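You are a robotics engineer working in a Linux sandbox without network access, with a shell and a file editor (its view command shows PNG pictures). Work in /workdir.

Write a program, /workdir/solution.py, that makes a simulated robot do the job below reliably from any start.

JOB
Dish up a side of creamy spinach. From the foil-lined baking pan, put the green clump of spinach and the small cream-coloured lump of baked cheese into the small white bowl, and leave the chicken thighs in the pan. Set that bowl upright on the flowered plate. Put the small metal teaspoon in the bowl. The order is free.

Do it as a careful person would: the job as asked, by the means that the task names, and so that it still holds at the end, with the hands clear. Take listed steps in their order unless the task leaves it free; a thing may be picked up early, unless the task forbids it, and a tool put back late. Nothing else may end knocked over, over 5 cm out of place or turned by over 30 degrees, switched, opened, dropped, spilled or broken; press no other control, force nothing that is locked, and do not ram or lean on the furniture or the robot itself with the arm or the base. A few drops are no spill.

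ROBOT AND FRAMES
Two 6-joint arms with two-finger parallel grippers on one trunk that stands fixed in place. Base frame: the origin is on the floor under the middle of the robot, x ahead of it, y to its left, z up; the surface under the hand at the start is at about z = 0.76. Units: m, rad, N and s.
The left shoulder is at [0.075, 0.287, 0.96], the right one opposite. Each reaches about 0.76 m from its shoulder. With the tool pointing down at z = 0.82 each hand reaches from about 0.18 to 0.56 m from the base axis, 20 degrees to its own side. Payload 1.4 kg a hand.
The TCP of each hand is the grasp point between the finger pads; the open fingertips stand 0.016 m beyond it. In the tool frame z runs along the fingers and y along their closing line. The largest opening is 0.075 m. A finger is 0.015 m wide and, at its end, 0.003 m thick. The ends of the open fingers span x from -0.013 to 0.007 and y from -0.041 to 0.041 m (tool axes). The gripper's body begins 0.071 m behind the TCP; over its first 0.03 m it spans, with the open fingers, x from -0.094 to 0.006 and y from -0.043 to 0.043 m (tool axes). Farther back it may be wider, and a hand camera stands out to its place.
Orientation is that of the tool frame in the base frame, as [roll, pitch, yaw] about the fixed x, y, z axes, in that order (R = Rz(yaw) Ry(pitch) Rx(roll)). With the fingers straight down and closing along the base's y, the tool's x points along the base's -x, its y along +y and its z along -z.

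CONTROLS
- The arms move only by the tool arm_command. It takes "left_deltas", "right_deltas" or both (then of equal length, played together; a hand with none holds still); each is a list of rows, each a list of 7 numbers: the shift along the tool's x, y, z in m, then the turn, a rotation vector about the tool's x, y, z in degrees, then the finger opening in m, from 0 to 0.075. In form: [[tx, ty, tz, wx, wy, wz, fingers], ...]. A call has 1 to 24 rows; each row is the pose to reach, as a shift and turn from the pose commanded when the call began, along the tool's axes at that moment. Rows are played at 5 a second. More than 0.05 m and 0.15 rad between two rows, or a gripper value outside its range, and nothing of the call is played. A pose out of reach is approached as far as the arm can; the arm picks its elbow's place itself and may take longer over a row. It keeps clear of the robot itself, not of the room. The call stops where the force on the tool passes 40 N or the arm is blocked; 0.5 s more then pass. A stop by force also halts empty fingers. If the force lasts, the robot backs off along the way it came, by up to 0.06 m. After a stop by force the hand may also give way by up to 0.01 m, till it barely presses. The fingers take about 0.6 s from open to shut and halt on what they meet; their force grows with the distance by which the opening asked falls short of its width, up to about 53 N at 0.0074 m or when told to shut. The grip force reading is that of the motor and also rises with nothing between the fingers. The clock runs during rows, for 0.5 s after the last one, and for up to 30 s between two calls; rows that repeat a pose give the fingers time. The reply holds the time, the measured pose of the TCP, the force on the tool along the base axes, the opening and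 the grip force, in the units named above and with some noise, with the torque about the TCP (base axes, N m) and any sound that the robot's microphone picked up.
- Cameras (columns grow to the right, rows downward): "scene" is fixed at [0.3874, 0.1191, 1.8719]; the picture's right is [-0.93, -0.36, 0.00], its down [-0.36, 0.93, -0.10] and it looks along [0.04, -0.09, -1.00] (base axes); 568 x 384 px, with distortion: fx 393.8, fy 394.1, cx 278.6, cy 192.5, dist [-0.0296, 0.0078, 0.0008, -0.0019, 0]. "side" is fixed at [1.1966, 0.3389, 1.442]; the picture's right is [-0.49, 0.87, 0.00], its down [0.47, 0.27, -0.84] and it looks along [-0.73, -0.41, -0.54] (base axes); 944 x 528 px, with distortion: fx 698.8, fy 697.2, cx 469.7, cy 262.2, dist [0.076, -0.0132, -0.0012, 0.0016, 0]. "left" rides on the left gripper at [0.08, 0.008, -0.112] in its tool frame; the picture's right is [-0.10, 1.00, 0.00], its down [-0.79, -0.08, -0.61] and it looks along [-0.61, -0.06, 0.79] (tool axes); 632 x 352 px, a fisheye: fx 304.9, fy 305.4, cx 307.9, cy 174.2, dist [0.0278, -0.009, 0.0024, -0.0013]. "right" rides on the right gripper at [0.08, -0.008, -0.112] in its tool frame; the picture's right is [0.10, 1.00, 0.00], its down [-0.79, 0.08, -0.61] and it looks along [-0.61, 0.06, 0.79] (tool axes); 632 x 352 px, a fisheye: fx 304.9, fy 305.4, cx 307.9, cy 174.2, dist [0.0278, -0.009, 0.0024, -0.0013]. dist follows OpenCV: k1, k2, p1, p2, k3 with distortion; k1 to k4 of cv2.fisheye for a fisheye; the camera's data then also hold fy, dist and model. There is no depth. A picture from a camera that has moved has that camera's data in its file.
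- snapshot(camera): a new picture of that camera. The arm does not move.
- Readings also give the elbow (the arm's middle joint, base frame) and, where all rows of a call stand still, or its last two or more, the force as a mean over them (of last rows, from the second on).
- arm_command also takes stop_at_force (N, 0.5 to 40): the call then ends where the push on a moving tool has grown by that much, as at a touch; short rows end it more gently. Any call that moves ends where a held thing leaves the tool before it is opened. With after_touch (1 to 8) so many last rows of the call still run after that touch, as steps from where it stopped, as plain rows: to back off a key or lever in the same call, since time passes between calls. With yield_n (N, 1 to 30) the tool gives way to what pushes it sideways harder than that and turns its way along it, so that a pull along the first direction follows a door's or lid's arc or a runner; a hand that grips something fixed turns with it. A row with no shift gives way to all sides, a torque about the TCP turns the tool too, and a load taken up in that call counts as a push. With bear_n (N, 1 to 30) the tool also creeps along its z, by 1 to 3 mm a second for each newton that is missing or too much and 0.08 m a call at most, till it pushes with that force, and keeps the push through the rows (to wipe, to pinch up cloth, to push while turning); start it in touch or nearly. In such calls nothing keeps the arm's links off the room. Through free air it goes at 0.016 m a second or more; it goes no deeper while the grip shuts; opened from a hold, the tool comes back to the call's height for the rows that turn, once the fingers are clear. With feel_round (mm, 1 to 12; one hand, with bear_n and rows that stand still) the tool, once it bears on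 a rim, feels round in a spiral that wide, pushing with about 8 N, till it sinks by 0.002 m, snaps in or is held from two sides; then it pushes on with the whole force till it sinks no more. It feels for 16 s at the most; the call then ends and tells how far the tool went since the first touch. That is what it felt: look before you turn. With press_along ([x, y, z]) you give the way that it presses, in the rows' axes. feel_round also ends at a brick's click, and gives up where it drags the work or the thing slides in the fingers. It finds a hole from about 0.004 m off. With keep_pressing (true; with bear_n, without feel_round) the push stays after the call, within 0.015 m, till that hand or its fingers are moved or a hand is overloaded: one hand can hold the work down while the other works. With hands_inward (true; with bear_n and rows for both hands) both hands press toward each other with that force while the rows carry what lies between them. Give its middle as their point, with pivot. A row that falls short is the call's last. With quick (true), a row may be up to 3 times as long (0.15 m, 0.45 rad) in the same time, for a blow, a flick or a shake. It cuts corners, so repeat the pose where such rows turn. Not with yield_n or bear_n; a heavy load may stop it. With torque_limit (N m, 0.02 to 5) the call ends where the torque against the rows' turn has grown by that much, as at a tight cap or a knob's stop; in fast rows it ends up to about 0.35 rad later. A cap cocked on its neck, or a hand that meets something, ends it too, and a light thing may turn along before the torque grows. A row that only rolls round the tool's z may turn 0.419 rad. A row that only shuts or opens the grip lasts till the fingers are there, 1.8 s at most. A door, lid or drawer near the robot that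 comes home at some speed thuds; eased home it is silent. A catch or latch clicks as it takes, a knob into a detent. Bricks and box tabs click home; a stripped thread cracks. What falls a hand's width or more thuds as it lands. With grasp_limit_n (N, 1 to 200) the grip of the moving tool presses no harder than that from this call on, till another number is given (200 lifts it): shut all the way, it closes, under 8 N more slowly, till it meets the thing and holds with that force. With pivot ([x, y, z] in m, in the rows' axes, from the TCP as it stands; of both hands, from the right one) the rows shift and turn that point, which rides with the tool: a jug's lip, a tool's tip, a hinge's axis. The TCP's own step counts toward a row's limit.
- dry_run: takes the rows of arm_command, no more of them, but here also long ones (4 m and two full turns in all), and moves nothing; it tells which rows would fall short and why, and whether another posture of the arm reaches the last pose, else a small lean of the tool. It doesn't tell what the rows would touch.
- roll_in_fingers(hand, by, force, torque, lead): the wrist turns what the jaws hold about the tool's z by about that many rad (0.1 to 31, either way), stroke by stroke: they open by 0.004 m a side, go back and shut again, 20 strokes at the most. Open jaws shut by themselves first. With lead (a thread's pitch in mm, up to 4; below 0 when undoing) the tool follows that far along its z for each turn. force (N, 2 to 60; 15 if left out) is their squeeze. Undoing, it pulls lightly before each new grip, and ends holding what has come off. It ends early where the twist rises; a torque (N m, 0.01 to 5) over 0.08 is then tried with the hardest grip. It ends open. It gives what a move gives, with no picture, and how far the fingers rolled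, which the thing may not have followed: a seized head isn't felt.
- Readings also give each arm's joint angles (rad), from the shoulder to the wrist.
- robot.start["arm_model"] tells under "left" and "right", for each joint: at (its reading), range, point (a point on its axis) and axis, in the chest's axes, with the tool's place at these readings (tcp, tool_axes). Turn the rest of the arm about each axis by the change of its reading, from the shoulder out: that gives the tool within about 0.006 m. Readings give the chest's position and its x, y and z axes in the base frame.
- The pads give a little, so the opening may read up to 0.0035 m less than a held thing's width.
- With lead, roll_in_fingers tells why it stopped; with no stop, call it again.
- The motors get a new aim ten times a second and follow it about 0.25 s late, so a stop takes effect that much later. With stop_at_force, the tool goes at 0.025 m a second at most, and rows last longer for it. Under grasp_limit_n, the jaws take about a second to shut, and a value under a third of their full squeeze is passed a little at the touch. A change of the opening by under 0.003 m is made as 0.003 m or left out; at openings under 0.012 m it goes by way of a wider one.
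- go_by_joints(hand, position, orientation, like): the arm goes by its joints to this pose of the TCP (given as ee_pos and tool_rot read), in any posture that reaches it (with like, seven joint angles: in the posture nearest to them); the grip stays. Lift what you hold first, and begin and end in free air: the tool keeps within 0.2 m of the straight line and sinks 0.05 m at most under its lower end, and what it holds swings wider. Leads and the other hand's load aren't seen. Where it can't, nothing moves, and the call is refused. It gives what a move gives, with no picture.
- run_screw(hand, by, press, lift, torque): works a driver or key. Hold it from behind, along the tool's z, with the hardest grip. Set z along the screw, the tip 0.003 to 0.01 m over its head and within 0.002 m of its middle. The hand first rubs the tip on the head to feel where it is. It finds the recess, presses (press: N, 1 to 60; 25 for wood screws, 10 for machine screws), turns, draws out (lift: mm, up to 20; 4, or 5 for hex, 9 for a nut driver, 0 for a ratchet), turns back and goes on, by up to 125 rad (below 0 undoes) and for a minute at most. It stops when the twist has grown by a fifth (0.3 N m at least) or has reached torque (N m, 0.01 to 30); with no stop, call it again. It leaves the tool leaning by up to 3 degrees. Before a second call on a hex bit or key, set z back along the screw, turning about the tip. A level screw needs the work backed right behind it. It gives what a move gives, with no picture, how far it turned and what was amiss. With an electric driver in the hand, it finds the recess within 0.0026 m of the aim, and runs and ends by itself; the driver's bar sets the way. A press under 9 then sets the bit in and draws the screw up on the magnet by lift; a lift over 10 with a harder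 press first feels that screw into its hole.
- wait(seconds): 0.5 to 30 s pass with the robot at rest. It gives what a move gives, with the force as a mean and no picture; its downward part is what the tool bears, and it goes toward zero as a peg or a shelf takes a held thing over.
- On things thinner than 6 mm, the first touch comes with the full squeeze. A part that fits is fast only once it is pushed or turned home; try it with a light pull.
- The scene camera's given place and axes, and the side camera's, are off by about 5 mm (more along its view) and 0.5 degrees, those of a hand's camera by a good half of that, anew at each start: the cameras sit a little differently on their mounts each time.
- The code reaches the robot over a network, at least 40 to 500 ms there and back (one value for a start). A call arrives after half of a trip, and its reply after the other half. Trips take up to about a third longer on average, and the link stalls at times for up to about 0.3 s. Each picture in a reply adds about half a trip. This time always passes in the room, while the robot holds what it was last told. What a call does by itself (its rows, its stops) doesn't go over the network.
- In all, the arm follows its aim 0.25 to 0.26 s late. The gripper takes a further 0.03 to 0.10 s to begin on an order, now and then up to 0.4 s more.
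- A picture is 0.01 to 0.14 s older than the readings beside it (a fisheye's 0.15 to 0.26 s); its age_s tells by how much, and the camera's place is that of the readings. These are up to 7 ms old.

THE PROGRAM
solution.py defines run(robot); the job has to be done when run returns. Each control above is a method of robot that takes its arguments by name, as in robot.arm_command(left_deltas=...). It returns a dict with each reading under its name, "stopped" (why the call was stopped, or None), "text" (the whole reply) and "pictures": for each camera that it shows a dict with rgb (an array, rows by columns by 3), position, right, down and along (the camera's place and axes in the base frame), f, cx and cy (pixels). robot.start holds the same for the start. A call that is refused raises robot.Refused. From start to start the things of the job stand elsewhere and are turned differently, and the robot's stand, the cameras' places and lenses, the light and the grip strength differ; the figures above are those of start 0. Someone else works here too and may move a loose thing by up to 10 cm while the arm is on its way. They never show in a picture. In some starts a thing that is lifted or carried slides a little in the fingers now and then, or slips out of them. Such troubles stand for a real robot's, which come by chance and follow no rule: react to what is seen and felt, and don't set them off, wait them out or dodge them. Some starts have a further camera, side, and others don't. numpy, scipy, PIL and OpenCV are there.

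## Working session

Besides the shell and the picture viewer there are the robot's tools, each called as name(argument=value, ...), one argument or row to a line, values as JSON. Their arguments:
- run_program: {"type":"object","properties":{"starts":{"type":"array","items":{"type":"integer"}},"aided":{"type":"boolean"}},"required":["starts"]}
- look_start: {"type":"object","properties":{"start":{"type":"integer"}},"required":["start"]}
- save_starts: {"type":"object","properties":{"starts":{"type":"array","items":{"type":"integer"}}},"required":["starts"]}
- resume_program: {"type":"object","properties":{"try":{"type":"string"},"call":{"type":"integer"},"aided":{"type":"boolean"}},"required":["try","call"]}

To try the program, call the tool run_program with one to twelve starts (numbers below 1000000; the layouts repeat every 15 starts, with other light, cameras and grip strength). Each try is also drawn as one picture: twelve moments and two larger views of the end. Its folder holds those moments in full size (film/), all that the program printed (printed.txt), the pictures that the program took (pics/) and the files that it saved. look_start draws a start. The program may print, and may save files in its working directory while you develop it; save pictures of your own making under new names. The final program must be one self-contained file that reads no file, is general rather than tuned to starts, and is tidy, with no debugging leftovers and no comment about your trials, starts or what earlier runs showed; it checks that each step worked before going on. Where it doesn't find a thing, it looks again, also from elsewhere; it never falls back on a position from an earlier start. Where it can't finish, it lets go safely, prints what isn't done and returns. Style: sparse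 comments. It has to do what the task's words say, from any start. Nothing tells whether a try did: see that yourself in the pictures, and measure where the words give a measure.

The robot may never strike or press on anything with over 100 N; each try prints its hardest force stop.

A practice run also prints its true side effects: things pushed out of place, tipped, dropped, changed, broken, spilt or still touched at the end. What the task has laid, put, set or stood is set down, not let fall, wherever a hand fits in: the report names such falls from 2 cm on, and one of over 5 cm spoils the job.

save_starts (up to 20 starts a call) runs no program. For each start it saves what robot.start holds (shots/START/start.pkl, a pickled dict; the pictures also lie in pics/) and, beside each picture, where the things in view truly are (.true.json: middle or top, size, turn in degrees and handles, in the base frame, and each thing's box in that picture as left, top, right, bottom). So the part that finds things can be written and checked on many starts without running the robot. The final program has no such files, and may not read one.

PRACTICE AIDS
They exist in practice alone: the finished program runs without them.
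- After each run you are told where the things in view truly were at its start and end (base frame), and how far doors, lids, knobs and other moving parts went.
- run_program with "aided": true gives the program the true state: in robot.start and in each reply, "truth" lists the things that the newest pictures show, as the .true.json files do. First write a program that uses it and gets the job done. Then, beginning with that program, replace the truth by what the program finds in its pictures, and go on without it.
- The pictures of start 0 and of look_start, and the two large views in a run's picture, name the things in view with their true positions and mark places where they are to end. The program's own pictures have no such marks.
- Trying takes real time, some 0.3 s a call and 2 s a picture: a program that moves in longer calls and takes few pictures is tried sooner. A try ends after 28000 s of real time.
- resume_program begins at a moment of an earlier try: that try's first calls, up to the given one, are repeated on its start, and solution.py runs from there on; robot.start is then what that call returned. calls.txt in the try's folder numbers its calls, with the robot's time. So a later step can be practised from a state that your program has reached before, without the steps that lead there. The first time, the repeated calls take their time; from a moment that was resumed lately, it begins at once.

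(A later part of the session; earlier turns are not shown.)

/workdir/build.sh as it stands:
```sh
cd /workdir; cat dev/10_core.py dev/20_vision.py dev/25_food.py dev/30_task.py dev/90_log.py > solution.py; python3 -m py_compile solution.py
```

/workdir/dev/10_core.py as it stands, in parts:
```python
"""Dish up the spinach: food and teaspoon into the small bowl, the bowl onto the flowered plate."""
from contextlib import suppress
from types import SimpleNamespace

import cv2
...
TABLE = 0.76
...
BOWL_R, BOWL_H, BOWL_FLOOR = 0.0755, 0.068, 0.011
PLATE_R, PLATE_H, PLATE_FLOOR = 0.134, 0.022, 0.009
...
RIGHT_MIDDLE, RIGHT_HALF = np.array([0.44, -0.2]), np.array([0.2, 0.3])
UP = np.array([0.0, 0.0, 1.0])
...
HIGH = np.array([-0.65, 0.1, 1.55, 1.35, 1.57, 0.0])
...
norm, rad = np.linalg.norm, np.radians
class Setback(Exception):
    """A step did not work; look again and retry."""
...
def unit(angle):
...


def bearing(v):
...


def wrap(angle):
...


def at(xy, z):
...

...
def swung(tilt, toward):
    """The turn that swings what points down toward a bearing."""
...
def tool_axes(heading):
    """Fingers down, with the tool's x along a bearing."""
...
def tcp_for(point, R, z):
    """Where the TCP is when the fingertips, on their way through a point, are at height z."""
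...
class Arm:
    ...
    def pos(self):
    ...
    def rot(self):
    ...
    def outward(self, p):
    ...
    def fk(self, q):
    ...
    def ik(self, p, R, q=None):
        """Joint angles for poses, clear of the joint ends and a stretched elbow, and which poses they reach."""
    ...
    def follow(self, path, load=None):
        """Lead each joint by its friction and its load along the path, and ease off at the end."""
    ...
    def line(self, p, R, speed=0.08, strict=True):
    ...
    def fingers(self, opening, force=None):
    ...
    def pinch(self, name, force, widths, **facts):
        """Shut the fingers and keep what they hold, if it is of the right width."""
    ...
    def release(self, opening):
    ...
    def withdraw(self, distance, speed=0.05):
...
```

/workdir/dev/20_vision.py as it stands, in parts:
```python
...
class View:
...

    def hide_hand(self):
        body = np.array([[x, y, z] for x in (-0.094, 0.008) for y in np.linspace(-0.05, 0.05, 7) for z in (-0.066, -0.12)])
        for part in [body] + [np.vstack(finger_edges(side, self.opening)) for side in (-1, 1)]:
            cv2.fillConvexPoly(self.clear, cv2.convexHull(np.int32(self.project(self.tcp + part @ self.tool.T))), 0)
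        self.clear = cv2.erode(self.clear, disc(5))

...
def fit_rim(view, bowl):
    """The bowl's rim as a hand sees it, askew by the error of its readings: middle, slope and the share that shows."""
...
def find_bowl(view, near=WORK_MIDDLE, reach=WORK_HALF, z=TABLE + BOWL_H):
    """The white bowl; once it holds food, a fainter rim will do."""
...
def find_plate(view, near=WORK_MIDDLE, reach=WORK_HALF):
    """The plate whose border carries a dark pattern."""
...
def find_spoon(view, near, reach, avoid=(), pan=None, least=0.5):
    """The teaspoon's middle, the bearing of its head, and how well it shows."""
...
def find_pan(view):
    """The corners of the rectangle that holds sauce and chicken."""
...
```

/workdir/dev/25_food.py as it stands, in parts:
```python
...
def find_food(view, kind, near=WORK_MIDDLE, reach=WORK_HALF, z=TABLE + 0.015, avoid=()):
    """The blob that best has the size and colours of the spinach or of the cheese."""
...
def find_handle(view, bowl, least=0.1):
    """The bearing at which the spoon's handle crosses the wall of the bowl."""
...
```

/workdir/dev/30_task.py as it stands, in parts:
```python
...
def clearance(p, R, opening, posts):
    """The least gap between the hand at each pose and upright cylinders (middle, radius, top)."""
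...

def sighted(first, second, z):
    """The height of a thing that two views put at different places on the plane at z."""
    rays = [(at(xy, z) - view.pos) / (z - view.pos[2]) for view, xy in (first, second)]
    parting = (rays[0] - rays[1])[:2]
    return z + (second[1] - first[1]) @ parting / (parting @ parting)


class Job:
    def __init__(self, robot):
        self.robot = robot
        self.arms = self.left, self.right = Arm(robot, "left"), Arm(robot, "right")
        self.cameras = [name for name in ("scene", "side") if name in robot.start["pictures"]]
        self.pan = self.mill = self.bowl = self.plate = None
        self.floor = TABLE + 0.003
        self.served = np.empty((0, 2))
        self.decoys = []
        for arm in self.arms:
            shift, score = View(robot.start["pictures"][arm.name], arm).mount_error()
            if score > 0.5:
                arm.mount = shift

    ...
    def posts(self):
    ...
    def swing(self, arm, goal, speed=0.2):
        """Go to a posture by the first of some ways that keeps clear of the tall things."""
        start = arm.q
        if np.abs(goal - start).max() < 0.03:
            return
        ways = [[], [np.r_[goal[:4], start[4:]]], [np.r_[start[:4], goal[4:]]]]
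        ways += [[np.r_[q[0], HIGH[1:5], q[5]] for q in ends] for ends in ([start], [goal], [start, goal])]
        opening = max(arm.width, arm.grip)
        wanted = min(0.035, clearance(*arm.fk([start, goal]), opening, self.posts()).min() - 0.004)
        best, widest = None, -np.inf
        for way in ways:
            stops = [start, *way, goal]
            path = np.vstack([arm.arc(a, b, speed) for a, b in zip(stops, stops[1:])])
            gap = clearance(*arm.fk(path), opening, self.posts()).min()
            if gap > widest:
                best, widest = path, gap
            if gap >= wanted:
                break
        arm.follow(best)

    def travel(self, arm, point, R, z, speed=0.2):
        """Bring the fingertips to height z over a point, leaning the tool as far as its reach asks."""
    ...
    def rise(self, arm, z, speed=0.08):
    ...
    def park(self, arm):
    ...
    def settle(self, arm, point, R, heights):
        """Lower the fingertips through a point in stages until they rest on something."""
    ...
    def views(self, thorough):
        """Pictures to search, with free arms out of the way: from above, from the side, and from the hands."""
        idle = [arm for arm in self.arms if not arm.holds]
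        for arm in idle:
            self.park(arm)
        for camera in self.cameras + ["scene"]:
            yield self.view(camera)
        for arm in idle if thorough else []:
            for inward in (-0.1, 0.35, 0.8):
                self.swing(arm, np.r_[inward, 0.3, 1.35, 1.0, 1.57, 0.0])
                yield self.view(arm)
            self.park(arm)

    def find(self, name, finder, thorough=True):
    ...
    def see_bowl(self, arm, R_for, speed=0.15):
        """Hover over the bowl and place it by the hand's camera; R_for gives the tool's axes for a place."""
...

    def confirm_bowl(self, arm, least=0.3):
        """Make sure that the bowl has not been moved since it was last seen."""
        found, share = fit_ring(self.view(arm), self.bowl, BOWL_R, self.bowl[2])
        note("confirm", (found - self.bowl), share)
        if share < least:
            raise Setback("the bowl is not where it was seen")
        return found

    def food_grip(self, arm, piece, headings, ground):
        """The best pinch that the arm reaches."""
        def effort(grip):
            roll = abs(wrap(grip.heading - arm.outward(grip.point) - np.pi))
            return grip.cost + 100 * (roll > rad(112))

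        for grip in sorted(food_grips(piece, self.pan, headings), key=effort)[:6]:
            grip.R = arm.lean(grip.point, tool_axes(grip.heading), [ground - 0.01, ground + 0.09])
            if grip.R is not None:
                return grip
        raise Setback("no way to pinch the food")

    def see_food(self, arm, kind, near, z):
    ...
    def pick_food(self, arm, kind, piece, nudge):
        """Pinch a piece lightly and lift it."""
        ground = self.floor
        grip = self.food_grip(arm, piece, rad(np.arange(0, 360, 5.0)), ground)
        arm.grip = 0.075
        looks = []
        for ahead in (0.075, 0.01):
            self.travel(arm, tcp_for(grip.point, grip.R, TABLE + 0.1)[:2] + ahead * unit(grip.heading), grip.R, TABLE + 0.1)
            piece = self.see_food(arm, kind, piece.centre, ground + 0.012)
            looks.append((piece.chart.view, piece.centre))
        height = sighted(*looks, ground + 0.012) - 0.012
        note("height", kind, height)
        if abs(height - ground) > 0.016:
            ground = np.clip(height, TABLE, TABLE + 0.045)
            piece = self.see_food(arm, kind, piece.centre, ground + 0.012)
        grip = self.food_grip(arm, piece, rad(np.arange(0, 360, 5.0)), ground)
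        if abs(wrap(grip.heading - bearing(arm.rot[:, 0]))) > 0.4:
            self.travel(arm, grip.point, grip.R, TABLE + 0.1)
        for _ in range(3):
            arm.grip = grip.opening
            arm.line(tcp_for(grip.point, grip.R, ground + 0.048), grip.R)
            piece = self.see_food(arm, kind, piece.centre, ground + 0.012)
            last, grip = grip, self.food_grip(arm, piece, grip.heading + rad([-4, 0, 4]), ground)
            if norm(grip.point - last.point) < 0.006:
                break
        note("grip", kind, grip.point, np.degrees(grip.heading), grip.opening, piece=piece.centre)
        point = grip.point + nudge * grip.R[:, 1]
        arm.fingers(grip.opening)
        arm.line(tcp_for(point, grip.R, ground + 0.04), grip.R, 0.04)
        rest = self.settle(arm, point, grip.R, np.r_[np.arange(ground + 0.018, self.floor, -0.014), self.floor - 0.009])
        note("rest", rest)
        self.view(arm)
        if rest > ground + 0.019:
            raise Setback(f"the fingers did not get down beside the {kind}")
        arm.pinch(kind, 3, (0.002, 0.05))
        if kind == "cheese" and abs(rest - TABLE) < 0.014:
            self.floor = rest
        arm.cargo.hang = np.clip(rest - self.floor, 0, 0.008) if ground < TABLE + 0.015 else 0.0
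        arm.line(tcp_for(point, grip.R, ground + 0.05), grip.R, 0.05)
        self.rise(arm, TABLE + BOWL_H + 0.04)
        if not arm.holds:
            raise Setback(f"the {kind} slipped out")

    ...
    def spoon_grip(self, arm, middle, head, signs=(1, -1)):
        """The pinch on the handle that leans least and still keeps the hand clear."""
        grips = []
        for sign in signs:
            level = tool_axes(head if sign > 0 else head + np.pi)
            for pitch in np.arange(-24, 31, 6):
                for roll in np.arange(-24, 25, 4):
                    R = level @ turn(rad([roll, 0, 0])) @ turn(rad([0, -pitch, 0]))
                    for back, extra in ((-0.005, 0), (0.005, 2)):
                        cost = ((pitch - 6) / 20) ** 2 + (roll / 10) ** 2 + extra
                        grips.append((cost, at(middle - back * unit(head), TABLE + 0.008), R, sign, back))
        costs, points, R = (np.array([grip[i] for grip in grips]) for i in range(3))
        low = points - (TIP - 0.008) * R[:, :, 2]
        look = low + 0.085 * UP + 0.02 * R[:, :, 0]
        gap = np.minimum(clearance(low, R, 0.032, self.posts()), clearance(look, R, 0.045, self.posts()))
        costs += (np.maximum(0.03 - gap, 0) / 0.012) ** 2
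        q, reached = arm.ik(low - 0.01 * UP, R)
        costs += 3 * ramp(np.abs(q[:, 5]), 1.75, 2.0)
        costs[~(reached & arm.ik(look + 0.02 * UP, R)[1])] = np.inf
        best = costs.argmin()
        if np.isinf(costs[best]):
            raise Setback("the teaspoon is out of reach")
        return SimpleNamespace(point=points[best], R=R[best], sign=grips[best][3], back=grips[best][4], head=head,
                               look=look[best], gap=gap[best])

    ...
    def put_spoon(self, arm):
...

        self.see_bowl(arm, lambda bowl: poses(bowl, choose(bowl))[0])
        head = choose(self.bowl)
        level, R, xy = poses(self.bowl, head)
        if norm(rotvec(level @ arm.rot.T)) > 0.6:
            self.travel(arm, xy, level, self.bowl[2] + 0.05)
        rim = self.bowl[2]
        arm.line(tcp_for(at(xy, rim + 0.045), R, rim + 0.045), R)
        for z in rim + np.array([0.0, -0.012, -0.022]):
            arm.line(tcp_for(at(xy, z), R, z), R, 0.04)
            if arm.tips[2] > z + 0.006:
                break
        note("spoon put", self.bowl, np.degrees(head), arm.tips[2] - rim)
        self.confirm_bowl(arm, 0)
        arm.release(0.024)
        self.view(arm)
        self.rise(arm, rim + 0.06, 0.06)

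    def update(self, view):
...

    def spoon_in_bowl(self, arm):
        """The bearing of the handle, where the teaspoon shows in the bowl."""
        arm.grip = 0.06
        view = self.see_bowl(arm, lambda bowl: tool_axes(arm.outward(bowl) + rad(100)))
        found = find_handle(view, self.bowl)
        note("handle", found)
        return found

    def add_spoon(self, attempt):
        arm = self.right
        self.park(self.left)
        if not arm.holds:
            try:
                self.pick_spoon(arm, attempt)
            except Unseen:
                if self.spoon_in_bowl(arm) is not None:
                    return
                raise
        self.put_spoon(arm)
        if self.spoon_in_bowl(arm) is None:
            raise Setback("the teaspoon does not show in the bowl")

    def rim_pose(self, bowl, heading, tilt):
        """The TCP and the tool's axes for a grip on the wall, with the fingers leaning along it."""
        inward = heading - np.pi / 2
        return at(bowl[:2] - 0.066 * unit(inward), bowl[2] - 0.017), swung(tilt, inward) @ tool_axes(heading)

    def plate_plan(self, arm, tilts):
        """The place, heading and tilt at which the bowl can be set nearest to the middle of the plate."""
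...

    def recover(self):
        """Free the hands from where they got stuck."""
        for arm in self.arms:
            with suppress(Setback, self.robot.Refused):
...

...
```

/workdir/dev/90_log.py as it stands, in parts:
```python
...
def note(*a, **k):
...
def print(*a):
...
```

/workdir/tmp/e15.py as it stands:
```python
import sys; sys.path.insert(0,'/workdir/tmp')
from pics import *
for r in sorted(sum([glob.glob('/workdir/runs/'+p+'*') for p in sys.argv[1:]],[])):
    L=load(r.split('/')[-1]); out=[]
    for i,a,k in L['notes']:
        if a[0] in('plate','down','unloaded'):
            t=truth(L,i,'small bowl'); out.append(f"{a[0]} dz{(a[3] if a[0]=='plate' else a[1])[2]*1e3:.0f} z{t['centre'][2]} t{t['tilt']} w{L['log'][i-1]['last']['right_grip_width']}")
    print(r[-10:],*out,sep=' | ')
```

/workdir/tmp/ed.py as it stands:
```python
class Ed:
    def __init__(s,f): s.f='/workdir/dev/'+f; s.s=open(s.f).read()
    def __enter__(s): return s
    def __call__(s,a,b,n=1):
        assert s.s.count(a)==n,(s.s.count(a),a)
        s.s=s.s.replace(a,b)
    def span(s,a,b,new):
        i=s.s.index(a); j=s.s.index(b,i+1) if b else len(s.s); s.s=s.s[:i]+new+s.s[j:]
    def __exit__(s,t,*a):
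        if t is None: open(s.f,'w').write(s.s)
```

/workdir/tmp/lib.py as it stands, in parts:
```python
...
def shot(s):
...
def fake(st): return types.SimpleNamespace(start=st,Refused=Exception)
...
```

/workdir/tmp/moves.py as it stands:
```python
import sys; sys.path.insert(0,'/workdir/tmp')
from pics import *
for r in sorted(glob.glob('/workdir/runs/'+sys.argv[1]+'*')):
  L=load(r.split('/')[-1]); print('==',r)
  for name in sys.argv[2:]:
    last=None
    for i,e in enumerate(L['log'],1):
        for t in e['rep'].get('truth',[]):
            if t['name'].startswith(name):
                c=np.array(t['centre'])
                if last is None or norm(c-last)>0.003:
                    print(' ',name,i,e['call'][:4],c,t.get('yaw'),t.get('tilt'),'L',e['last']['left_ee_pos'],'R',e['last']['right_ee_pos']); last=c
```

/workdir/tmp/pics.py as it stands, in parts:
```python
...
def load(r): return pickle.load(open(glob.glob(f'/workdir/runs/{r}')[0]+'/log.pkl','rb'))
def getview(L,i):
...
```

```bash
cd /workdir; cat > tmp/p8.py <<'EOF'
import sys; sys.path.insert(0,'tmp')
from ed import Ed
with Ed('10_core.py') as r:
    r("from contextlib import suppress\n", "from contextlib import suppress\nfrom copy import copy\n")
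with Ed('20_vision.py') as r:
    r("    def hide_hand(self):", '''    def turned(self, R, pivot):
        """The same picture in a world that is turned about a pivot."""
        view = copy(self)
        view.pos, view.R = pivot + R @ (self.pos - pivot), R @ self.R
        return view

    def hide_hand(self):''')
with Ed('30_task.py') as r:
    r("""        wanted = min(0.035, clearance(*arm.fk([start, goal]), opening, self.posts()).min() - 0.004)
""", """        gaps = clearance(*arm.fk([start, goal]), opening, self.posts())
        if gaps[1] < 0.003:
            raise Setback("there is no room for the hand")
        wanted = min(0.035, gaps.min() - 0.004)
""")
    r("np.r_[inward, 0.3, 1.35, 1.0, 1.57, 0.0]", "np.r_[inward, 0.25, 1.3, 1.1, 1.57, 0.0]")
    r.span("    def confirm_bowl(", "    def food_grip(", '''    def confirm_bowl(self, arm):
        """Make sure that the bowl has not been moved; returns the middle and the slope of its rim."""
        middle, slope, share = fit_rim(self.view(arm), self.bowl)
        note("confirm", middle - self.bowl, share)
        if share < 0.65:
            raise Setback("the bowl is not where it was seen")
        return middle, slope

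''')
    r.span("        looks = []\n", "        grip = self.food_grip(arm, piece, rad(np.arange(0, 360, 5.0)), ground)\n        if abs", '''        looks = []
        for ahead in (0.06, 0.0):
            self.travel(arm, tcp_for(grip.point, grip.R, TABLE + 0.1)[:2] + ahead * unit(grip.heading), grip.R, TABLE + 0.1)
            with suppress(Setback if ahead else ()):
                piece = self.see_food(arm, kind, piece.centre, ground + 0.012)
                looks.append((piece.chart.view, piece.centre))
        height = sighted(*looks, ground + 0.012) - 0.012 if len(looks) == 2 else ground
        note("height", kind, height)
        if height > ground + 0.016:
            ground = min(height, TABLE + 0.04)
            piece = self.see_food(arm, kind, piece.centre, ground + 0.012)
''')
    r.span("        rest = self.settle(arm, point, grip.R, np.r_", "        if kind == \"cheese\" and", '''        heights = np.arange(self.floor - 0.009, ground + 0.022, 0.009)[::-1]
        rest = self.settle(arm, point, grip.R, heights)
        note("rest", rest)
        self.view(arm)
        if rest > ground + 0.022:
            raise Setback(f"the fingers did not get down beside the {kind}")
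        if rest > ground + 0.007:
            # A finger stands on a neighbour: draw both in to the piece and go on down.
            arm.line(tcp_for(point, grip.R, rest), grip.R)
            arm.fingers(0, force=2)
            arm.fingers(np.clip(arm.width + 0.009, 0.02, grip.opening - 0.005))
            rest = self.settle(arm, arm.tips, grip.R, heights[heights < rest - 0.003])
            note("rest2", rest, arm.width)
            self.view(arm)
        arm.pinch(kind, 3, (0.002, 0.05))
''')
    r("""        for z in rim + np.array([0.0, -0.012, -0.022]):
            arm.line(tcp_for(at(xy, z), R, z), R, 0.04)
""", """        for z in rim + np.array([0.0, -0.012, -0.022]):
            arm.line(tcp_for(at(xy, z), R, z), R, 0.04)
            if z == rim:
                self.confirm_bowl(arm)
""")
    r("        self.confirm_bowl(arm, 0)\n", "")
    r("        self.view(arm)\n        self.rise(arm, rim + 0.06, 0.06)", "        self.rise(arm, rim + 0.06, 0.06)")
    r("look = low + 0.085 * UP + 0.02 * R[:, :, 0]", "look = low + 0.105 * UP + 0.02 * R[:, :, 0]")
    r("arm.ik(look + 0.02 * UP, R)[1]", "arm.ik(look, R)[1]")
    r.span("    def spoon_in_bowl(", "    def add_spoon(", '''    def over_bowl(self, arm):
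        arm.grip = 0.06
        return self.see_bowl(arm, lambda bowl: tool_axes(arm.outward(bowl) + rad(100)))

    def spoon_in_bowl(self):
        """Whether the teaspoon's handle shows in the bowl, from above or else from near by."""
        view = next(self.views(False))
        self.update(view)
        self.handle = None if self.bowl is None else find_handle(view, self.bowl, 0.1)
        if self.handle is None:
            self.handle = find_handle(self.over_bowl(self.right), self.bowl, 0.18)
        note("handle", self.handle)
        return self.handle is not None

''')
    r("if self.spoon_in_bowl(arm) is not None:", "if self.spoon_in_bowl():")
    r("if self.spoon_in_bowl(arm) is None:", "if not self.spoon_in_bowl():")
    r("self.pan = self.mill = self.bowl = self.plate = None", "self.pan = self.mill = self.bowl = self.plate = self.handle = None")
    r.span("    def rim_pose(", "    def recover(", '''    def plate_plan(self, arm, tilt, middle=None):
        """The pose that sets the bowl nearest to the middle of the plate, with the least tilt beyond this one."""
        out = arm.outward(self.plate)
        plans = [(more / 0.08 + (short / 0.014) ** 2 + (swivel / 0.4) ** 2,
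                  at(self.plate - short * unit(out), self.rim + PLATE_FLOOR), out + np.pi / 2 + swivel, tilt + more)
                 for more in rad(np.arange(0, 23, 2)) for short in np.arange(0, 0.046, 0.005)
                 for swivel in rad(np.arange(-50, 21, 10))]
        plans.sort(key=lambda plan: plan[0])
        p, R = map(np.array, zip(*(rim_pose(*plan[1:], middle) for plan in plans)))
        reached = arm.ik(p, R)[1] & arm.ik(p + 0.03 * UP, R)[1]
        if not reached.any():
            raise Setback("the plate is out of reach")
        best = reached.argmax()
        return SimpleNamespace(p=p[best], R=R[best], place=plans[best][1], tilt=plans[best][3])

    def pick_bowl(self, arm):
        """Take the bowl by its wall, away from the spoon, and lift it clear of the plate's rim."""
        self.over_bowl(arm)
        self.rim = self.bowl[2]
        out, tilt = arm.outward(self.bowl), self.plate_plan(arm, rad(22)).tilt
        headings = out + np.pi / 2 + rad(np.arange(-60, 121, 10.0))
        p, R = map(np.array, zip(*(rim_pose(self.bowl, heading, tilt) for heading in headings)))
        costs = np.abs(headings - out - np.pi / 2)
        costs += (np.maximum(0.04 - clearance(p, R, 0.04, self.posts()[:-1]), 0) / 0.012) ** 2
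        if self.handle is not None:
            costs += 6 * np.maximum(rad(70) - np.abs(wrap(headings + np.pi / 2 - self.handle[0])), 0)
        costs[~np.all([arm.ik(p + step, R)[1] for step in (0, 0.05 * UP, -0.065 * R[:, :, 2])], axis=0)] = np.inf
        if np.isinf(costs.min()):
            raise Setback("the bowl is out of reach")
        heading = headings[costs.argmin()]
        p, R = rim_pose(self.bowl, heading, tilt)
        arm.grip = 0.036
        self.swing(arm, arm.ik(p - 0.065 * R[:, 2], R)[0][0], 0.12)
        for back in (0.045, 0.0):
            self.bowl, slope = self.confirm_bowl(arm)
            p, R = rim_pose(self.bowl + UP * BOWL_R * (slope @ unit(heading + np.pi / 2)), heading, tilt)
            arm.line(p - back * R[:, 2], R, 0.04)
        self.confirm_bowl(arm)
        self.rim = self.bowl[2] - PLATE_FLOOR * (norm(self.bowl[:2] - self.plate) < PLATE_R)
        arm.pinch("bowl", 200, (0.002, 0.024), tilt=tilt, middle=R.T @ (self.bowl - p), slope=slope @ unit(heading - np.pi / 2))
        arm.load_at = arm.cargo.middle - 0.035 * R.T @ UP
        arm.follow([arm.ik(p, R, arm.q)[0][0]] * 2, load=3.3)
        arm.line(p + 0.04 * UP, R, 0.04)
        aim = arm.ik(p + 0.04 * UP, R, arm.q)[0][0]
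        sag = arm.sag(aim)
        arm.follow([aim] * 2, load=np.clip(arm.load + (aim - arm.q) @ sag / (sag @ sag), 0, 8))

    def check_hold(self, arm):
        """See how the bowl hangs in the fingers; it may have slid or drooped."""
        view, p, R, cargo = self.view(arm), arm.pos, arm.rot, arm.cargo
        inward = bearing(R[:, 0]) - np.pi / 2
        tilt = np.arctan2(R[:2, 2] @ unit(inward), -R[2, 2])
        expected = swung(cargo.tilt, inward) @ tool_axes(inward + np.pi / 2) @ cargo.middle
        for droop in rad([0, 9, -9, 18, 27]):
            level = swung(cargo.tilt + droop - tilt, inward)
            middle, slope, share = fit_rim(view.turned(level, p), p + expected)
            note("hold", np.degrees(droop), middle - p - expected, np.degrees(slope), share)
            if share > 0.8:
                cargo.middle = (level @ R).T @ (middle - p)
                cargo.tilt += droop - np.arctan(slope @ unit(inward) - cargo.slope)
                return

    def carry_bowl(self, arm):
        """Carry the bowl level and high over the plate's rim until it hangs over the middle."""
        for _ in range(4):
            self.check_hold(arm)
            plan = self.plate_plan(arm, arm.cargo.tilt, arm.cargo.middle)
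            way = (plan.p - arm.pos)[:2]
            note("plate", self.plate, way, arm.pos - plan.p, np.degrees(arm.cargo.tilt), np.degrees(plan.tilt))
            if norm(way) < 0.012:
                break
            if norm(way) > 0.07:
                high = plan.p[2] + 0.04
                heading = bearing(arm.rot[:, 0])
                arm.line(at(arm.pos, high), rim_pose(plan.place, heading, plan.tilt)[1], 0.05, strict=False)
                arm.line(at(plan.p[:2] - 0.05 * way / norm(way), high), plan.R, 0.07, strict=False)
            arm.line(plan.p + 0.028 * UP, plan.R, 0.05)
            seen = find_plate(self.view("scene"), self.plate, 0.14)
            if seen is not None and norm(seen - self.plate) > 0.008:
                self.plate = seen
        return plan

    def plate_bowl(self, attempt):
        arm = self.right
        self.park(self.left)
        if not arm.holds:
            if attempt and self.bowl_on_plate():
                return
            self.plate = self.find("flowered plate", find_plate)
            self.pick_bowl(arm)
        plan = self.carry_bowl(arm)
        arm.line(plan.p, plan.R, 0.03)
        note("down", arm.pos - plan.p)
        for lower in (0, 0.008, 0.016):
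            arm.follow([arm.ik(plan.p - lower * UP, plan.R, arm.q)[0][0]] * 4, load=0)
            note("unloaded", arm.pos - plan.p)
            if arm.pos[2] > plan.p[2] - lower - 0.007:
                break
        self.bowl = plan.place
        arm.release(arm.width + 0.006)
        arm.fingers(0.034)
        arm.withdraw(0.06)
        if not self.bowl_on_plate():
            raise Setback("the bowl does not show on the plate")

    def bowl_on_plate(self):
        """Whether the bowl's rim shows round and level within the well of the plate."""
        for view in self.views(False):
            bowl, plate = find_bowl(view), find_plate(view)
            note("end", bowl, plate)
            if bowl is not None and plate is not None:
                self.bowl, self.plate = bowl, plate
                return norm(bowl[:2] - plate) < 0.05
        return False

''')
    r("def sighted(", '''def rim_pose(bowl, heading, tilt, middle=None):
    """The TCP and the tool's axes for a grip on the bowl's wall; middle is the rim's middle in tool axes, once held."""
    inward = heading - np.pi / 2
    R = swung(tilt, inward) @ tool_axes(heading)
    return bowl - (at(0.068 * unit(inward), 0.013) if middle is None else R @ middle), R


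def sighted(''')
    r("self.floor = TABLE + 0.003", "self.floor, self.rim = TABLE + 0.003, TABLE + BOWL_H")
EOF
python3 tmp/p8.py; sh build.sh; python3 - <<'EOF'
import sys; sys.path.insert(0,'/workdir/tmp')
from pics import *
st,T=shot(0); a=Arm(fake(st),'right')
for q0 in(-.1,.35,.8):
    p,R=a.fk(np.r_[q0,0.25,1.3,1.1,1.57,0]); print(p,R[:,2])
print(a.fk(HIGH))
# false food scores once the food is in the bowl
for r in sorted(glob.glob('/workdir/runs/013*')):
    L=load(r.split('/')[-1]); i=[i for i,a,k in L['notes'] if a[0]=='end'][0]; out=[]
    for k in (i-1,i):
        if L['log'][k-1]['call']!='snapshot': continue
        v=getview(L,k); b=find_bowl(v)
        for kind in('cheese','spinach'):
            f=find_food(v,kind,avoid=[(b,BOWL_R)]); out.append(None if f is None else (kind,f.centre,round(f.score,2)))
        out.append(find_spoon(v,RIGHT_MIDDLE,RIGHT_HALF,[(b,BOWL_R)],find_pan(v),0.4))
    print(r[-7:],out)
EOF
```

```text
[ 0.462 -0.34   1.048] [ 0.47  -0.046 -0.882]
[ 0.439 -0.161  1.048] [ 0.443  0.163 -0.882]
[ 0.341 -0.01   1.048] [ 0.328  0.339 -0.882]
(array([ 0.287, -0.473,  1.019]), array([[-0.788,  0.605,  0.113],
       [ 0.599,  0.796, -0.085],
       [-0.141,  0.001, -0.99 ]]))
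_start1 [None, None, (array([ 0.442, -0.428]), np.float64(6.248278722139699), 0.5744313621665413), None, None, (array([ 0.502, -0.417]), np.float64(4.4331363000655974), 0.4003929908422156)]
_start2 [None, None, (array([ 0.463, -0.471]), np.float64(2.234021442552742), 0.556071138851244), None, None, (array([ 0.461, -0.471]), np.float64(2.1642082724729685), 0.5524083138427169)]
_start3 [None, None, (array([ 0.152, -0.545]), np.float64(6.265732014659643), 0.5728323890234936), None, None, (array([ 0.616, -0.203]), np.float64(5.201081170943102), 0.5295929657432928)]
_start4 [None, None, (array([ 0.601, -0.553]), np.float64(1.7104226669544431), 0.43803867937385965), None, None, (array([ 0.726, -0.268]), np.float64(3.07177948351002), 0.5025780748908945)]
_start5 [None, None, (array([ 0.275, -0.219]), np.float64(2.5830872929516078), 0.7376714593113161), None, None, (array([ 0.523, -0.433]), np.float64(6.056292504420323), 0.4662852747576041)]
_start8 [None, None, (array([ 0.534, -0.317]), np.float64(3.6302848441482056), 0.49623954514951696), None, None, (array([ 0.516, -0.374]), np.float64(6.213372137099814), 0.5023660613342652)]
```

run_program(
  starts=[2,8,6,9,10],
  aided=true,
)

```text
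start 2: the program ran to its end; ended at 270 s after 135 calls; force stops 0; side effects: none; picture: runs/014_start2/film.png
truly, at the start (base frame, m): lump of baked cheese with spinach middle [0.441, 0.197, 0.769]; small bowl middle [0.293, -0.096, 0.794], turned -171.0 degrees; spinach clump middle [0.506, 0.259, 0.772]; flowered plate middle [0.712, -0.114, 0.771], turned -88.0 degrees; teaspoon middle [0.333, -0.259, 0.767], turned 10.0 degrees; pepper mill middle [0.36, -0.345, 0.85], turned 90.0 degrees; salt shaker middle [0.27, -0.35, 0.804], turned 90.0 degrees; baked chicken thigh middle [0.45, 0.295, 0.776]; baked chicken thigh middle [0.532, 0.171, 0.776]; tumbler middle [0.49, -0.37, 0.806], turned 90.0 degrees; foil-lined baking pan middle [0.548, 0.201, 0.788], turned -10.0 degrees; tumbler middle [0.605, -0.36, 0.806], turned 90.0 degrees
truly, at the end (base frame, m): lump of baked cheese with spinach middle [0.71, -0.097, 0.78]; small bowl middle [0.705, -0.111, 0.8], turned 164.0 degrees; spinach clump middle [0.709, -0.128, 0.783]; flowered plate middle [0.712, -0.114, 0.771], turned -88.0 degrees; teaspoon middle [0.701, -0.096, 0.816], turned -88.0 degrees; lid middle [0.31, 0.51, 0.821], turned 94.0 degrees; pepper mill middle [0.36, -0.345, 0.85], turned 90.0 degrees; food box middle [0.31, 0.51, 0.791], turned 94.0 degrees; salt shaker middle [0.27, -0.35, 0.804], turned 90.0 degrees; dinner plate middle [0.38, -0.55, 0.779], turned 90.0 degrees; dinner plate middle [0.38, -0.55, 0.772], turned 90.0 degrees; water jug middle [0.315, 0.715, 0.865], turned -100.0 degrees; tumbler middle [0.49, -0.37, 0.806], turned 90.0 degrees; baked chicken thigh middle [0.448, 0.297, 0.776]; trivet middle [0.505, 0.685, 0.769], turned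 90.0 degrees; tumbler middle [0.605, -0.36, 0.806], turned 90.0 degrees

start 8: the program ran to its end; ended at 243 s after 131 calls; force stops 0; side effects: none; picture: runs/014_start8/film.png
truly, at the start (base frame, m): lump of baked cheese with spinach middle [0.541, 0.247, 0.769]; small bowl middle [0.44, -0.014, 0.794], turned -97.0 degrees; spinach clump middle [0.606, 0.309, 0.772]; flowered plate middle [0.669, -0.053, 0.771], turned 90.0 degrees; teaspoon middle [0.38, -0.192, 0.767], turned -43.0 degrees; salt shaker middle [0.37, -0.3, 0.804], turned 90.0 degrees; pepper mill middle [0.46, -0.295, 0.85], turned 90.0 degrees
truly, at the end (base frame, m): lump of baked cheese with spinach middle [0.668, -0.03, 0.78]; small bowl middle [0.665, -0.046, 0.8], turned -117.0 degrees; spinach clump middle [0.678, -0.056, 0.784]; flowered plate middle [0.669, -0.053, 0.771], turned 90.0 degrees; teaspoon middle [0.665, -0.027, 0.815], turned -98.0 degrees; lid middle [0.41, 0.56, 0.821], turned 94.0 degrees; food box middle [0.41, 0.56, 0.791], turned 94.0 degrees; salt shaker middle [0.37, -0.3, 0.804], turned 90.0 degrees; pepper mill middle [0.46, -0.295, 0.85], turned 90.0 degrees; dinner plate middle [0.48, -0.5, 0.779], turned 90.0 degrees; dinner plate middle [0.48, -0.5, 0.772], turned 90.0 degrees; baked chicken thigh middle [0.55, 0.345, 0.776]; water jug middle [0.415, 0.765, 0.865], turned -100.0 degrees; tumbler middle [0.59, -0.32, 0.806], turned 90.0 degrees

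start 6: the program ran to its end; ended at 298 s after 143 calls; force stops 0; side effects: none; picture: runs/014_start6/film.png
truly, at the start (base frame, m): lump of baked cheese with spinach middle [0.541, 0.197, 0.769]; small bowl middle [0.44, -0.05, 0.794], turned 90.0 degrees; spinach clump middle [0.606, 0.26, 0.772]; flowered plate middle [0.669, -0.103, 0.771], turned 90.0 degrees; teaspoon middle [0.393, -0.233, 0.767], turned 71.0 degrees; salt shaker middle [0.37, -0.35, 0.804], turned 90.0 degrees; pepper mill middle [0.46, -0.345, 0.85], turned 90.0 degrees; baked chicken thigh middle [0.55, 0.295, 0.776]
truly, at the end (base frame, m): lump of baked cheese with spinach middle [0.674, -0.073, 0.78]; small bowl middle [0.666, -0.083, 0.8], turned 64.0 degrees; spinach clump middle [0.676, -0.101, 0.784]; flowered plate middle [0.669, -0.103, 0.771], turned 90.0 degrees; teaspoon middle [0.683, -0.103, 0.815], turned 101.0 degrees; lid middle [0.41, 0.51, 0.821], turned 94.0 degrees; salt shaker middle [0.37, -0.35, 0.804], turned 90.0 degrees; food box middle [0.41, 0.51, 0.791], turned 94.0 degrees; pepper mill middle [0.46, -0.345, 0.85], turned 90.0 degrees; dinner plate middle [0.48, -0.55, 0.779], turned 90.0 degrees; dinner plate middle [0.48, -0.55, 0.772], turned 90.0 degrees; water jug middle [0.415, 0.715, 0.865], turned -100.0 degrees; tumbler middle [0.59, -0.37, 0.806], turned 90.0 degrees; baked chicken thigh middle [0.549, 0.296, 0.776]
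[77] Setback: the teaspoon is not where it was seen

start 9: the program ran to its end; ended at 260 s after 130 calls; force stops 0; side effects: none; picture: runs/014_start9/film.png
truly, at the start (base frame, m): lump of baked cheese with spinach middle [0.491, 0.247, 0.769]; small bowl middle [0.39, 0.0, 0.794], turned 90.0 degrees; spinach clump middle [0.556, 0.309, 0.772]; flowered plate middle [0.659, -0.117, 0.771], turned 0.0 degrees; teaspoon middle [0.395, -0.133, 0.767], turned -25.0 degrees; salt shaker middle [0.32, -0.3, 0.804], turned 90.0 degrees; pepper mill middle [0.41, -0.295, 0.85], turned 90.0 degrees; baked chicken thigh middle [0.5, 0.345, 0.776]; baked chicken thigh middle [0.582, 0.221, 0.776]; foil-lined baking pan middle [0.598, 0.251, 0.788], turned -10.0 degrees; tumbler middle [0.54, -0.32, 0.806], turned 90.0 degrees; lid middle [0.36, 0.56, 0.821], turned 94.0 degrees; food box middle [0.36, 0.56, 0.791], turned 94.0 degrees
truly, at the end (base frame, m): lump of baked cheese with spinach middle [0.668, -0.118, 0.78]; small bowl middle [0.663, -0.132, 0.8], turned 55.0 degrees; spinach clump middle [0.672, -0.146, 0.783]; flowered plate middle [0.659, -0.117, 0.771], turned 0.0 degrees; teaspoon middle [0.678, -0.118, 0.817], turned -101.0 degrees; lid middle [0.36, 0.56, 0.821], turned 94.0 degrees; food box middle [0.36, 0.56, 0.791], turned 94.0 degrees; pepper mill middle [0.41, -0.295, 0.85], turned 90.0 degrees; salt shaker middle [0.32, -0.3, 0.804], turned 90.0 degrees; dinner plate middle [0.43, -0.5, 0.779], turned 90.0 degrees; dinner plate middle [0.43, -0.5, 0.772], turned 90.0 degrees; baked chicken thigh middle [0.5, 0.345, 0.776]; water jug middle [0.365, 0.765, 0.865], turned -100.0 degrees; tumbler middle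 [0.54, -0.32, 0.806], turned 90.0 degrees; trivet middle [0.555, 0.735, 0.769], turned 90.0 degrees

start 10: the program ran to its end; ended at 226 s after 131 calls; force stops 0; side effects: none; picture: runs/014_start10/film.png
truly, at the start (base frame, m): lump of baked cheese with spinach middle [0.541, 0.247, 0.769]; small bowl middle [0.408, -0.042, 0.794], turned 176.0 degrees; spinach clump middle [0.605, 0.31, 0.772]; flowered plate middle [0.703, -0.07, 0.771], turned 88.0 degrees; teaspoon middle [0.421, -0.203, 0.767], turned -29.0 degrees; salt shaker middle [0.37, -0.3, 0.804], turned 90.0 degrees; pepper mill middle [0.46, -0.295, 0.85], turned 90.0 degrees; baked chicken thigh middle [0.55, 0.345, 0.776]; tumbler middle [0.59, -0.32, 0.806], turned 90.0 degrees; baked chicken thigh middle [0.632, 0.221, 0.776]; foil-lined baking pan middle [0.648, 0.252, 0.788], turned -10.0 degrees
truly, at the end (base frame, m): lump of baked cheese with spinach middle [0.701, -0.036, 0.78]; small bowl middle [0.694, -0.048, 0.8], turned 143.0 degrees; spinach clump middle [0.701, -0.067, 0.783]; flowered plate middle [0.703, -0.07, 0.771], turned 88.0 degrees; teaspoon middle [0.692, -0.032, 0.816], turned -94.0 degrees; lid middle [0.41, 0.56, 0.821], turned 94.0 degrees; food box middle [0.41, 0.56, 0.791], turned 94.0 degrees; salt shaker middle [0.37, -0.3, 0.804], turned 90.0 degrees; pepper mill middle [0.46, -0.295, 0.85], turned 90.0 degrees; dinner plate middle [0.48, -0.5, 0.779], turned 90.0 degrees; dinner plate middle [0.48, -0.5, 0.772], turned 90.0 degrees; baked chicken thigh middle [0.55, 0.345, 0.776]; tumbler middle [0.59, -0.32, 0.806], turned 90.0 degrees
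```

```bash
cd /workdir; cat > tmp/sum.sh <<'EOF'
python3 tmp/notes.py "$@" | sed 's/\[ /[/g; s/  */ /g' | cut -c1-90 | awk '/==/{printf "\n%s",$0;next}{$1=$1;printf " | %s",$0}'; echo
EOF
python3 tmp/nudge.py 014; sh tmp/sum.sh 014 rest width hold unloaded; python3 tmp/e15.py 014; sh tmp/sum.sh 014_start6 spoon; python3 tmp/moves.py 014_start6 teas | head -3
```

```text
014_start10
014_start2
   baked chicken thigh@53 3mm 0deg R[0.2867, -0.4718, 1.0194]
014_start6
   baked chicken thigh@52 3mm 0deg R[0.2866, -0.4733, 1.0192]
014_start8
   baked chicken thigh@53 3mm 0deg R[0.2867, -0.4717, 1.0209]
014_start9

== 014_start10 131 calls 226.2 | 19 rest 0.7637 | 22 width cheese 0.7637 0.0174 | 52 rest 0.7677 | 55 width spinach 0.767 0.0207 | 86 width teaspoon 0.7611 0.0062 | 111 width bowl 0.7865 0.0114 | 115 hold 0 [0.005 -0.013 0.005] [-4.014 4.042] 0.4522 | 115 hold 9 [0.009 -0.018 -0. ] [-4.034 5.14 ] 0.4448 | 115 hold -9 [0.004 -0.007 0.007] [-4.775 4.104] 1.038 | 120 hold 0 [-0. -0.001 -0.001] [-3.844 4.842] 1.051 | 123 hold 0 [-0. 0.001 0.002] [-3.839 5.777] 1.017 | 125 unloaded [0.004 0.001 0.007]
== 014_start2 135 calls 269.7 | 19 rest 0.7648 | 22 width cheese 0.7646 0.0157 | 53 rest 0.7655 | 56 width spinach 0.7652 0.0202 | 88 width teaspoon 0.7617 0.005 | 114 width bowl 0.7909 0.0123 | 118 hold 0 [0.004 -0.01 0.006] [-2.851 5.495] 0.5586 | 118 hold 9 [0.007 -0.015 0. ] [-4.874 4.136] 0.4346 | 118 hold -9 [0.005 -0.008 0.002] [-5.916 0.187] 1.008 | 124 hold 0 [0.001 0.002 0.001] [1.818 4.624] 0.9843 | 127 hold 0 [-0.001 -0. 0. ] [-1.78 4.177] 1.018 | 129 unloaded [0. -0. 0.004]
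== 014_start6 143 calls 297.0 | 19 rest 0.7637 | 22 width cheese 0.7626 0.0156 | 52 rest 0.7649 | 55 width spinach 0.7639 0.0162 | 98 width teaspoon 0.7615 0.006 | 126 width bowl 0.792 0.0123 | 130 hold 0 [0. -0.01 0.01] [-2.803 4.092] 0.4911 | 130 hold 9 [0.006 -0.016 0.002] [-1.824 5.361] 0.4041 | 130 hold -9 [0.004 -0.007 0.001] [-6.582 2.905] 0.9741 | 135 hold 0 [-0. -0.001 -0. ] [-2.165 5.677] 1.023 | 137 unloaded [0.002 0.001 0.003]
== 014_start8 131 calls 243.1 | 18 rest 0.7646 | 21 width cheese 0.7644 0.014 | 53 rest 0.769 | 56 width spinach 0.7683 0.0211 | 86 width teaspoon 0.7603 0.0048 | 113 width bowl 0.7895 0.0127 | 117 hold 0 [0.001 -0.009 0.011] [-3.103 4.158] 0.8536 | 122 hold 0 [0.002 -0.001 -0.002] [-1.529 5.83 ] 0.9844 | 124 unloaded [0.004 0.001 0.005]
== 014_start9 130 calls 259.6 | 19 rest 0.7617 | 22 width cheese 0.7615 0.0175 | 52 rest 0.7614 | 56 width spinach 0.7611 0.0173 | 86 width teaspoon 0.7619 0.0053 | 113 width bowl 0.8082 0.012 | 117 hold 0 [-0.002 -0.007 0.007] [1.899 4.612] 0.6306 | 117 hold 9 [-0.003 -0.01 0.006] [1.479 5.942] 0.4566 | 117 hold -9 [0.002 -0.005 -0.004] [-1.556 0.807] 1.075 | 122 hold 0 [0. 0. 0.001] [2.284 1.777] 0.9445 | 124 unloaded [0.001 -0. -0.001]
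14_start10 | plate dz46 z0.843 t11 w0.0114 | plate dz30 z0.828 t11 w0.0114 | plate dz27 z0.822 t10 w0.0114 | down dz8 z0.807 t12 w0.0114 | unloaded dz7 z0.807 t13 w0.0112
014_start2 | plate dz40 z0.839 t5 w0.0123 | plate dz36 z0.832 t8 w0.0115 | plate dz32 z0.831 t9 w0.0115 | down dz6 z0.805 t10 w0.0115 | unloaded dz4 z0.806 t10 w0.0115
014_start6 | plate dz33 z0.837 t7 w0.0123 | plate dz28 z0.825 t4 w0.0123 | down dz6 z0.803 t5 w0.0123 | unloaded dz3 z0.803 t5 w0.0123
014_start8 | plate dz39 z0.836 t7 w0.0127 | plate dz25 z0.824 t7 w0.0127 | down dz7 z0.804 t7 w0.0127 | unloaded dz5 z0.804 t7 w0.0127
014_start9 | plate dz31 z0.837 t3 w0.012 | plate dz31 z0.829 t2 w0.012 | down dz-0 z0.801 t2 w0.012 | unloaded dz-1 z0.801 t2 w0.012

== 014_start6 143 calls 297.0 | 72 spoon seen [0.393 -0.22 ] 70 0.8333 | 75 spoon ([0.39 -0.235] 1.169 0.8544) | 77 spoon None | 85 spoon seen [0.465 -0.198] 68 0.8615 | 88 spoon ([0.46 -0.211] 1.169 0.8195) | 90 spoon ([0.457 -0.215] 1.1 0.7067) | 92 spoon ([0.455 -0.215] 1.152 0.5716) | 92 spoon grip [0.457 -0.211 0.768] 66 -1 0.02091 [0.169 0.039 -0.985] | 107 spoon put [0.437 -0.058 0.827] 132.7 -0.01587
== /workdir/runs/014_start6
  teas 1 go_b [ 0.393 -0.233  0.767] 71.0 0 L [0.2503, 0.1084, 1.0192] R [0.2513, -0.1084, 1.0193]
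  teas 76 arm_ [ 0.466 -0.201  0.767] 69.0 18 L [0.2878, 0.472, 1.0194] R [0.3891, -0.2322, 0.825]
```

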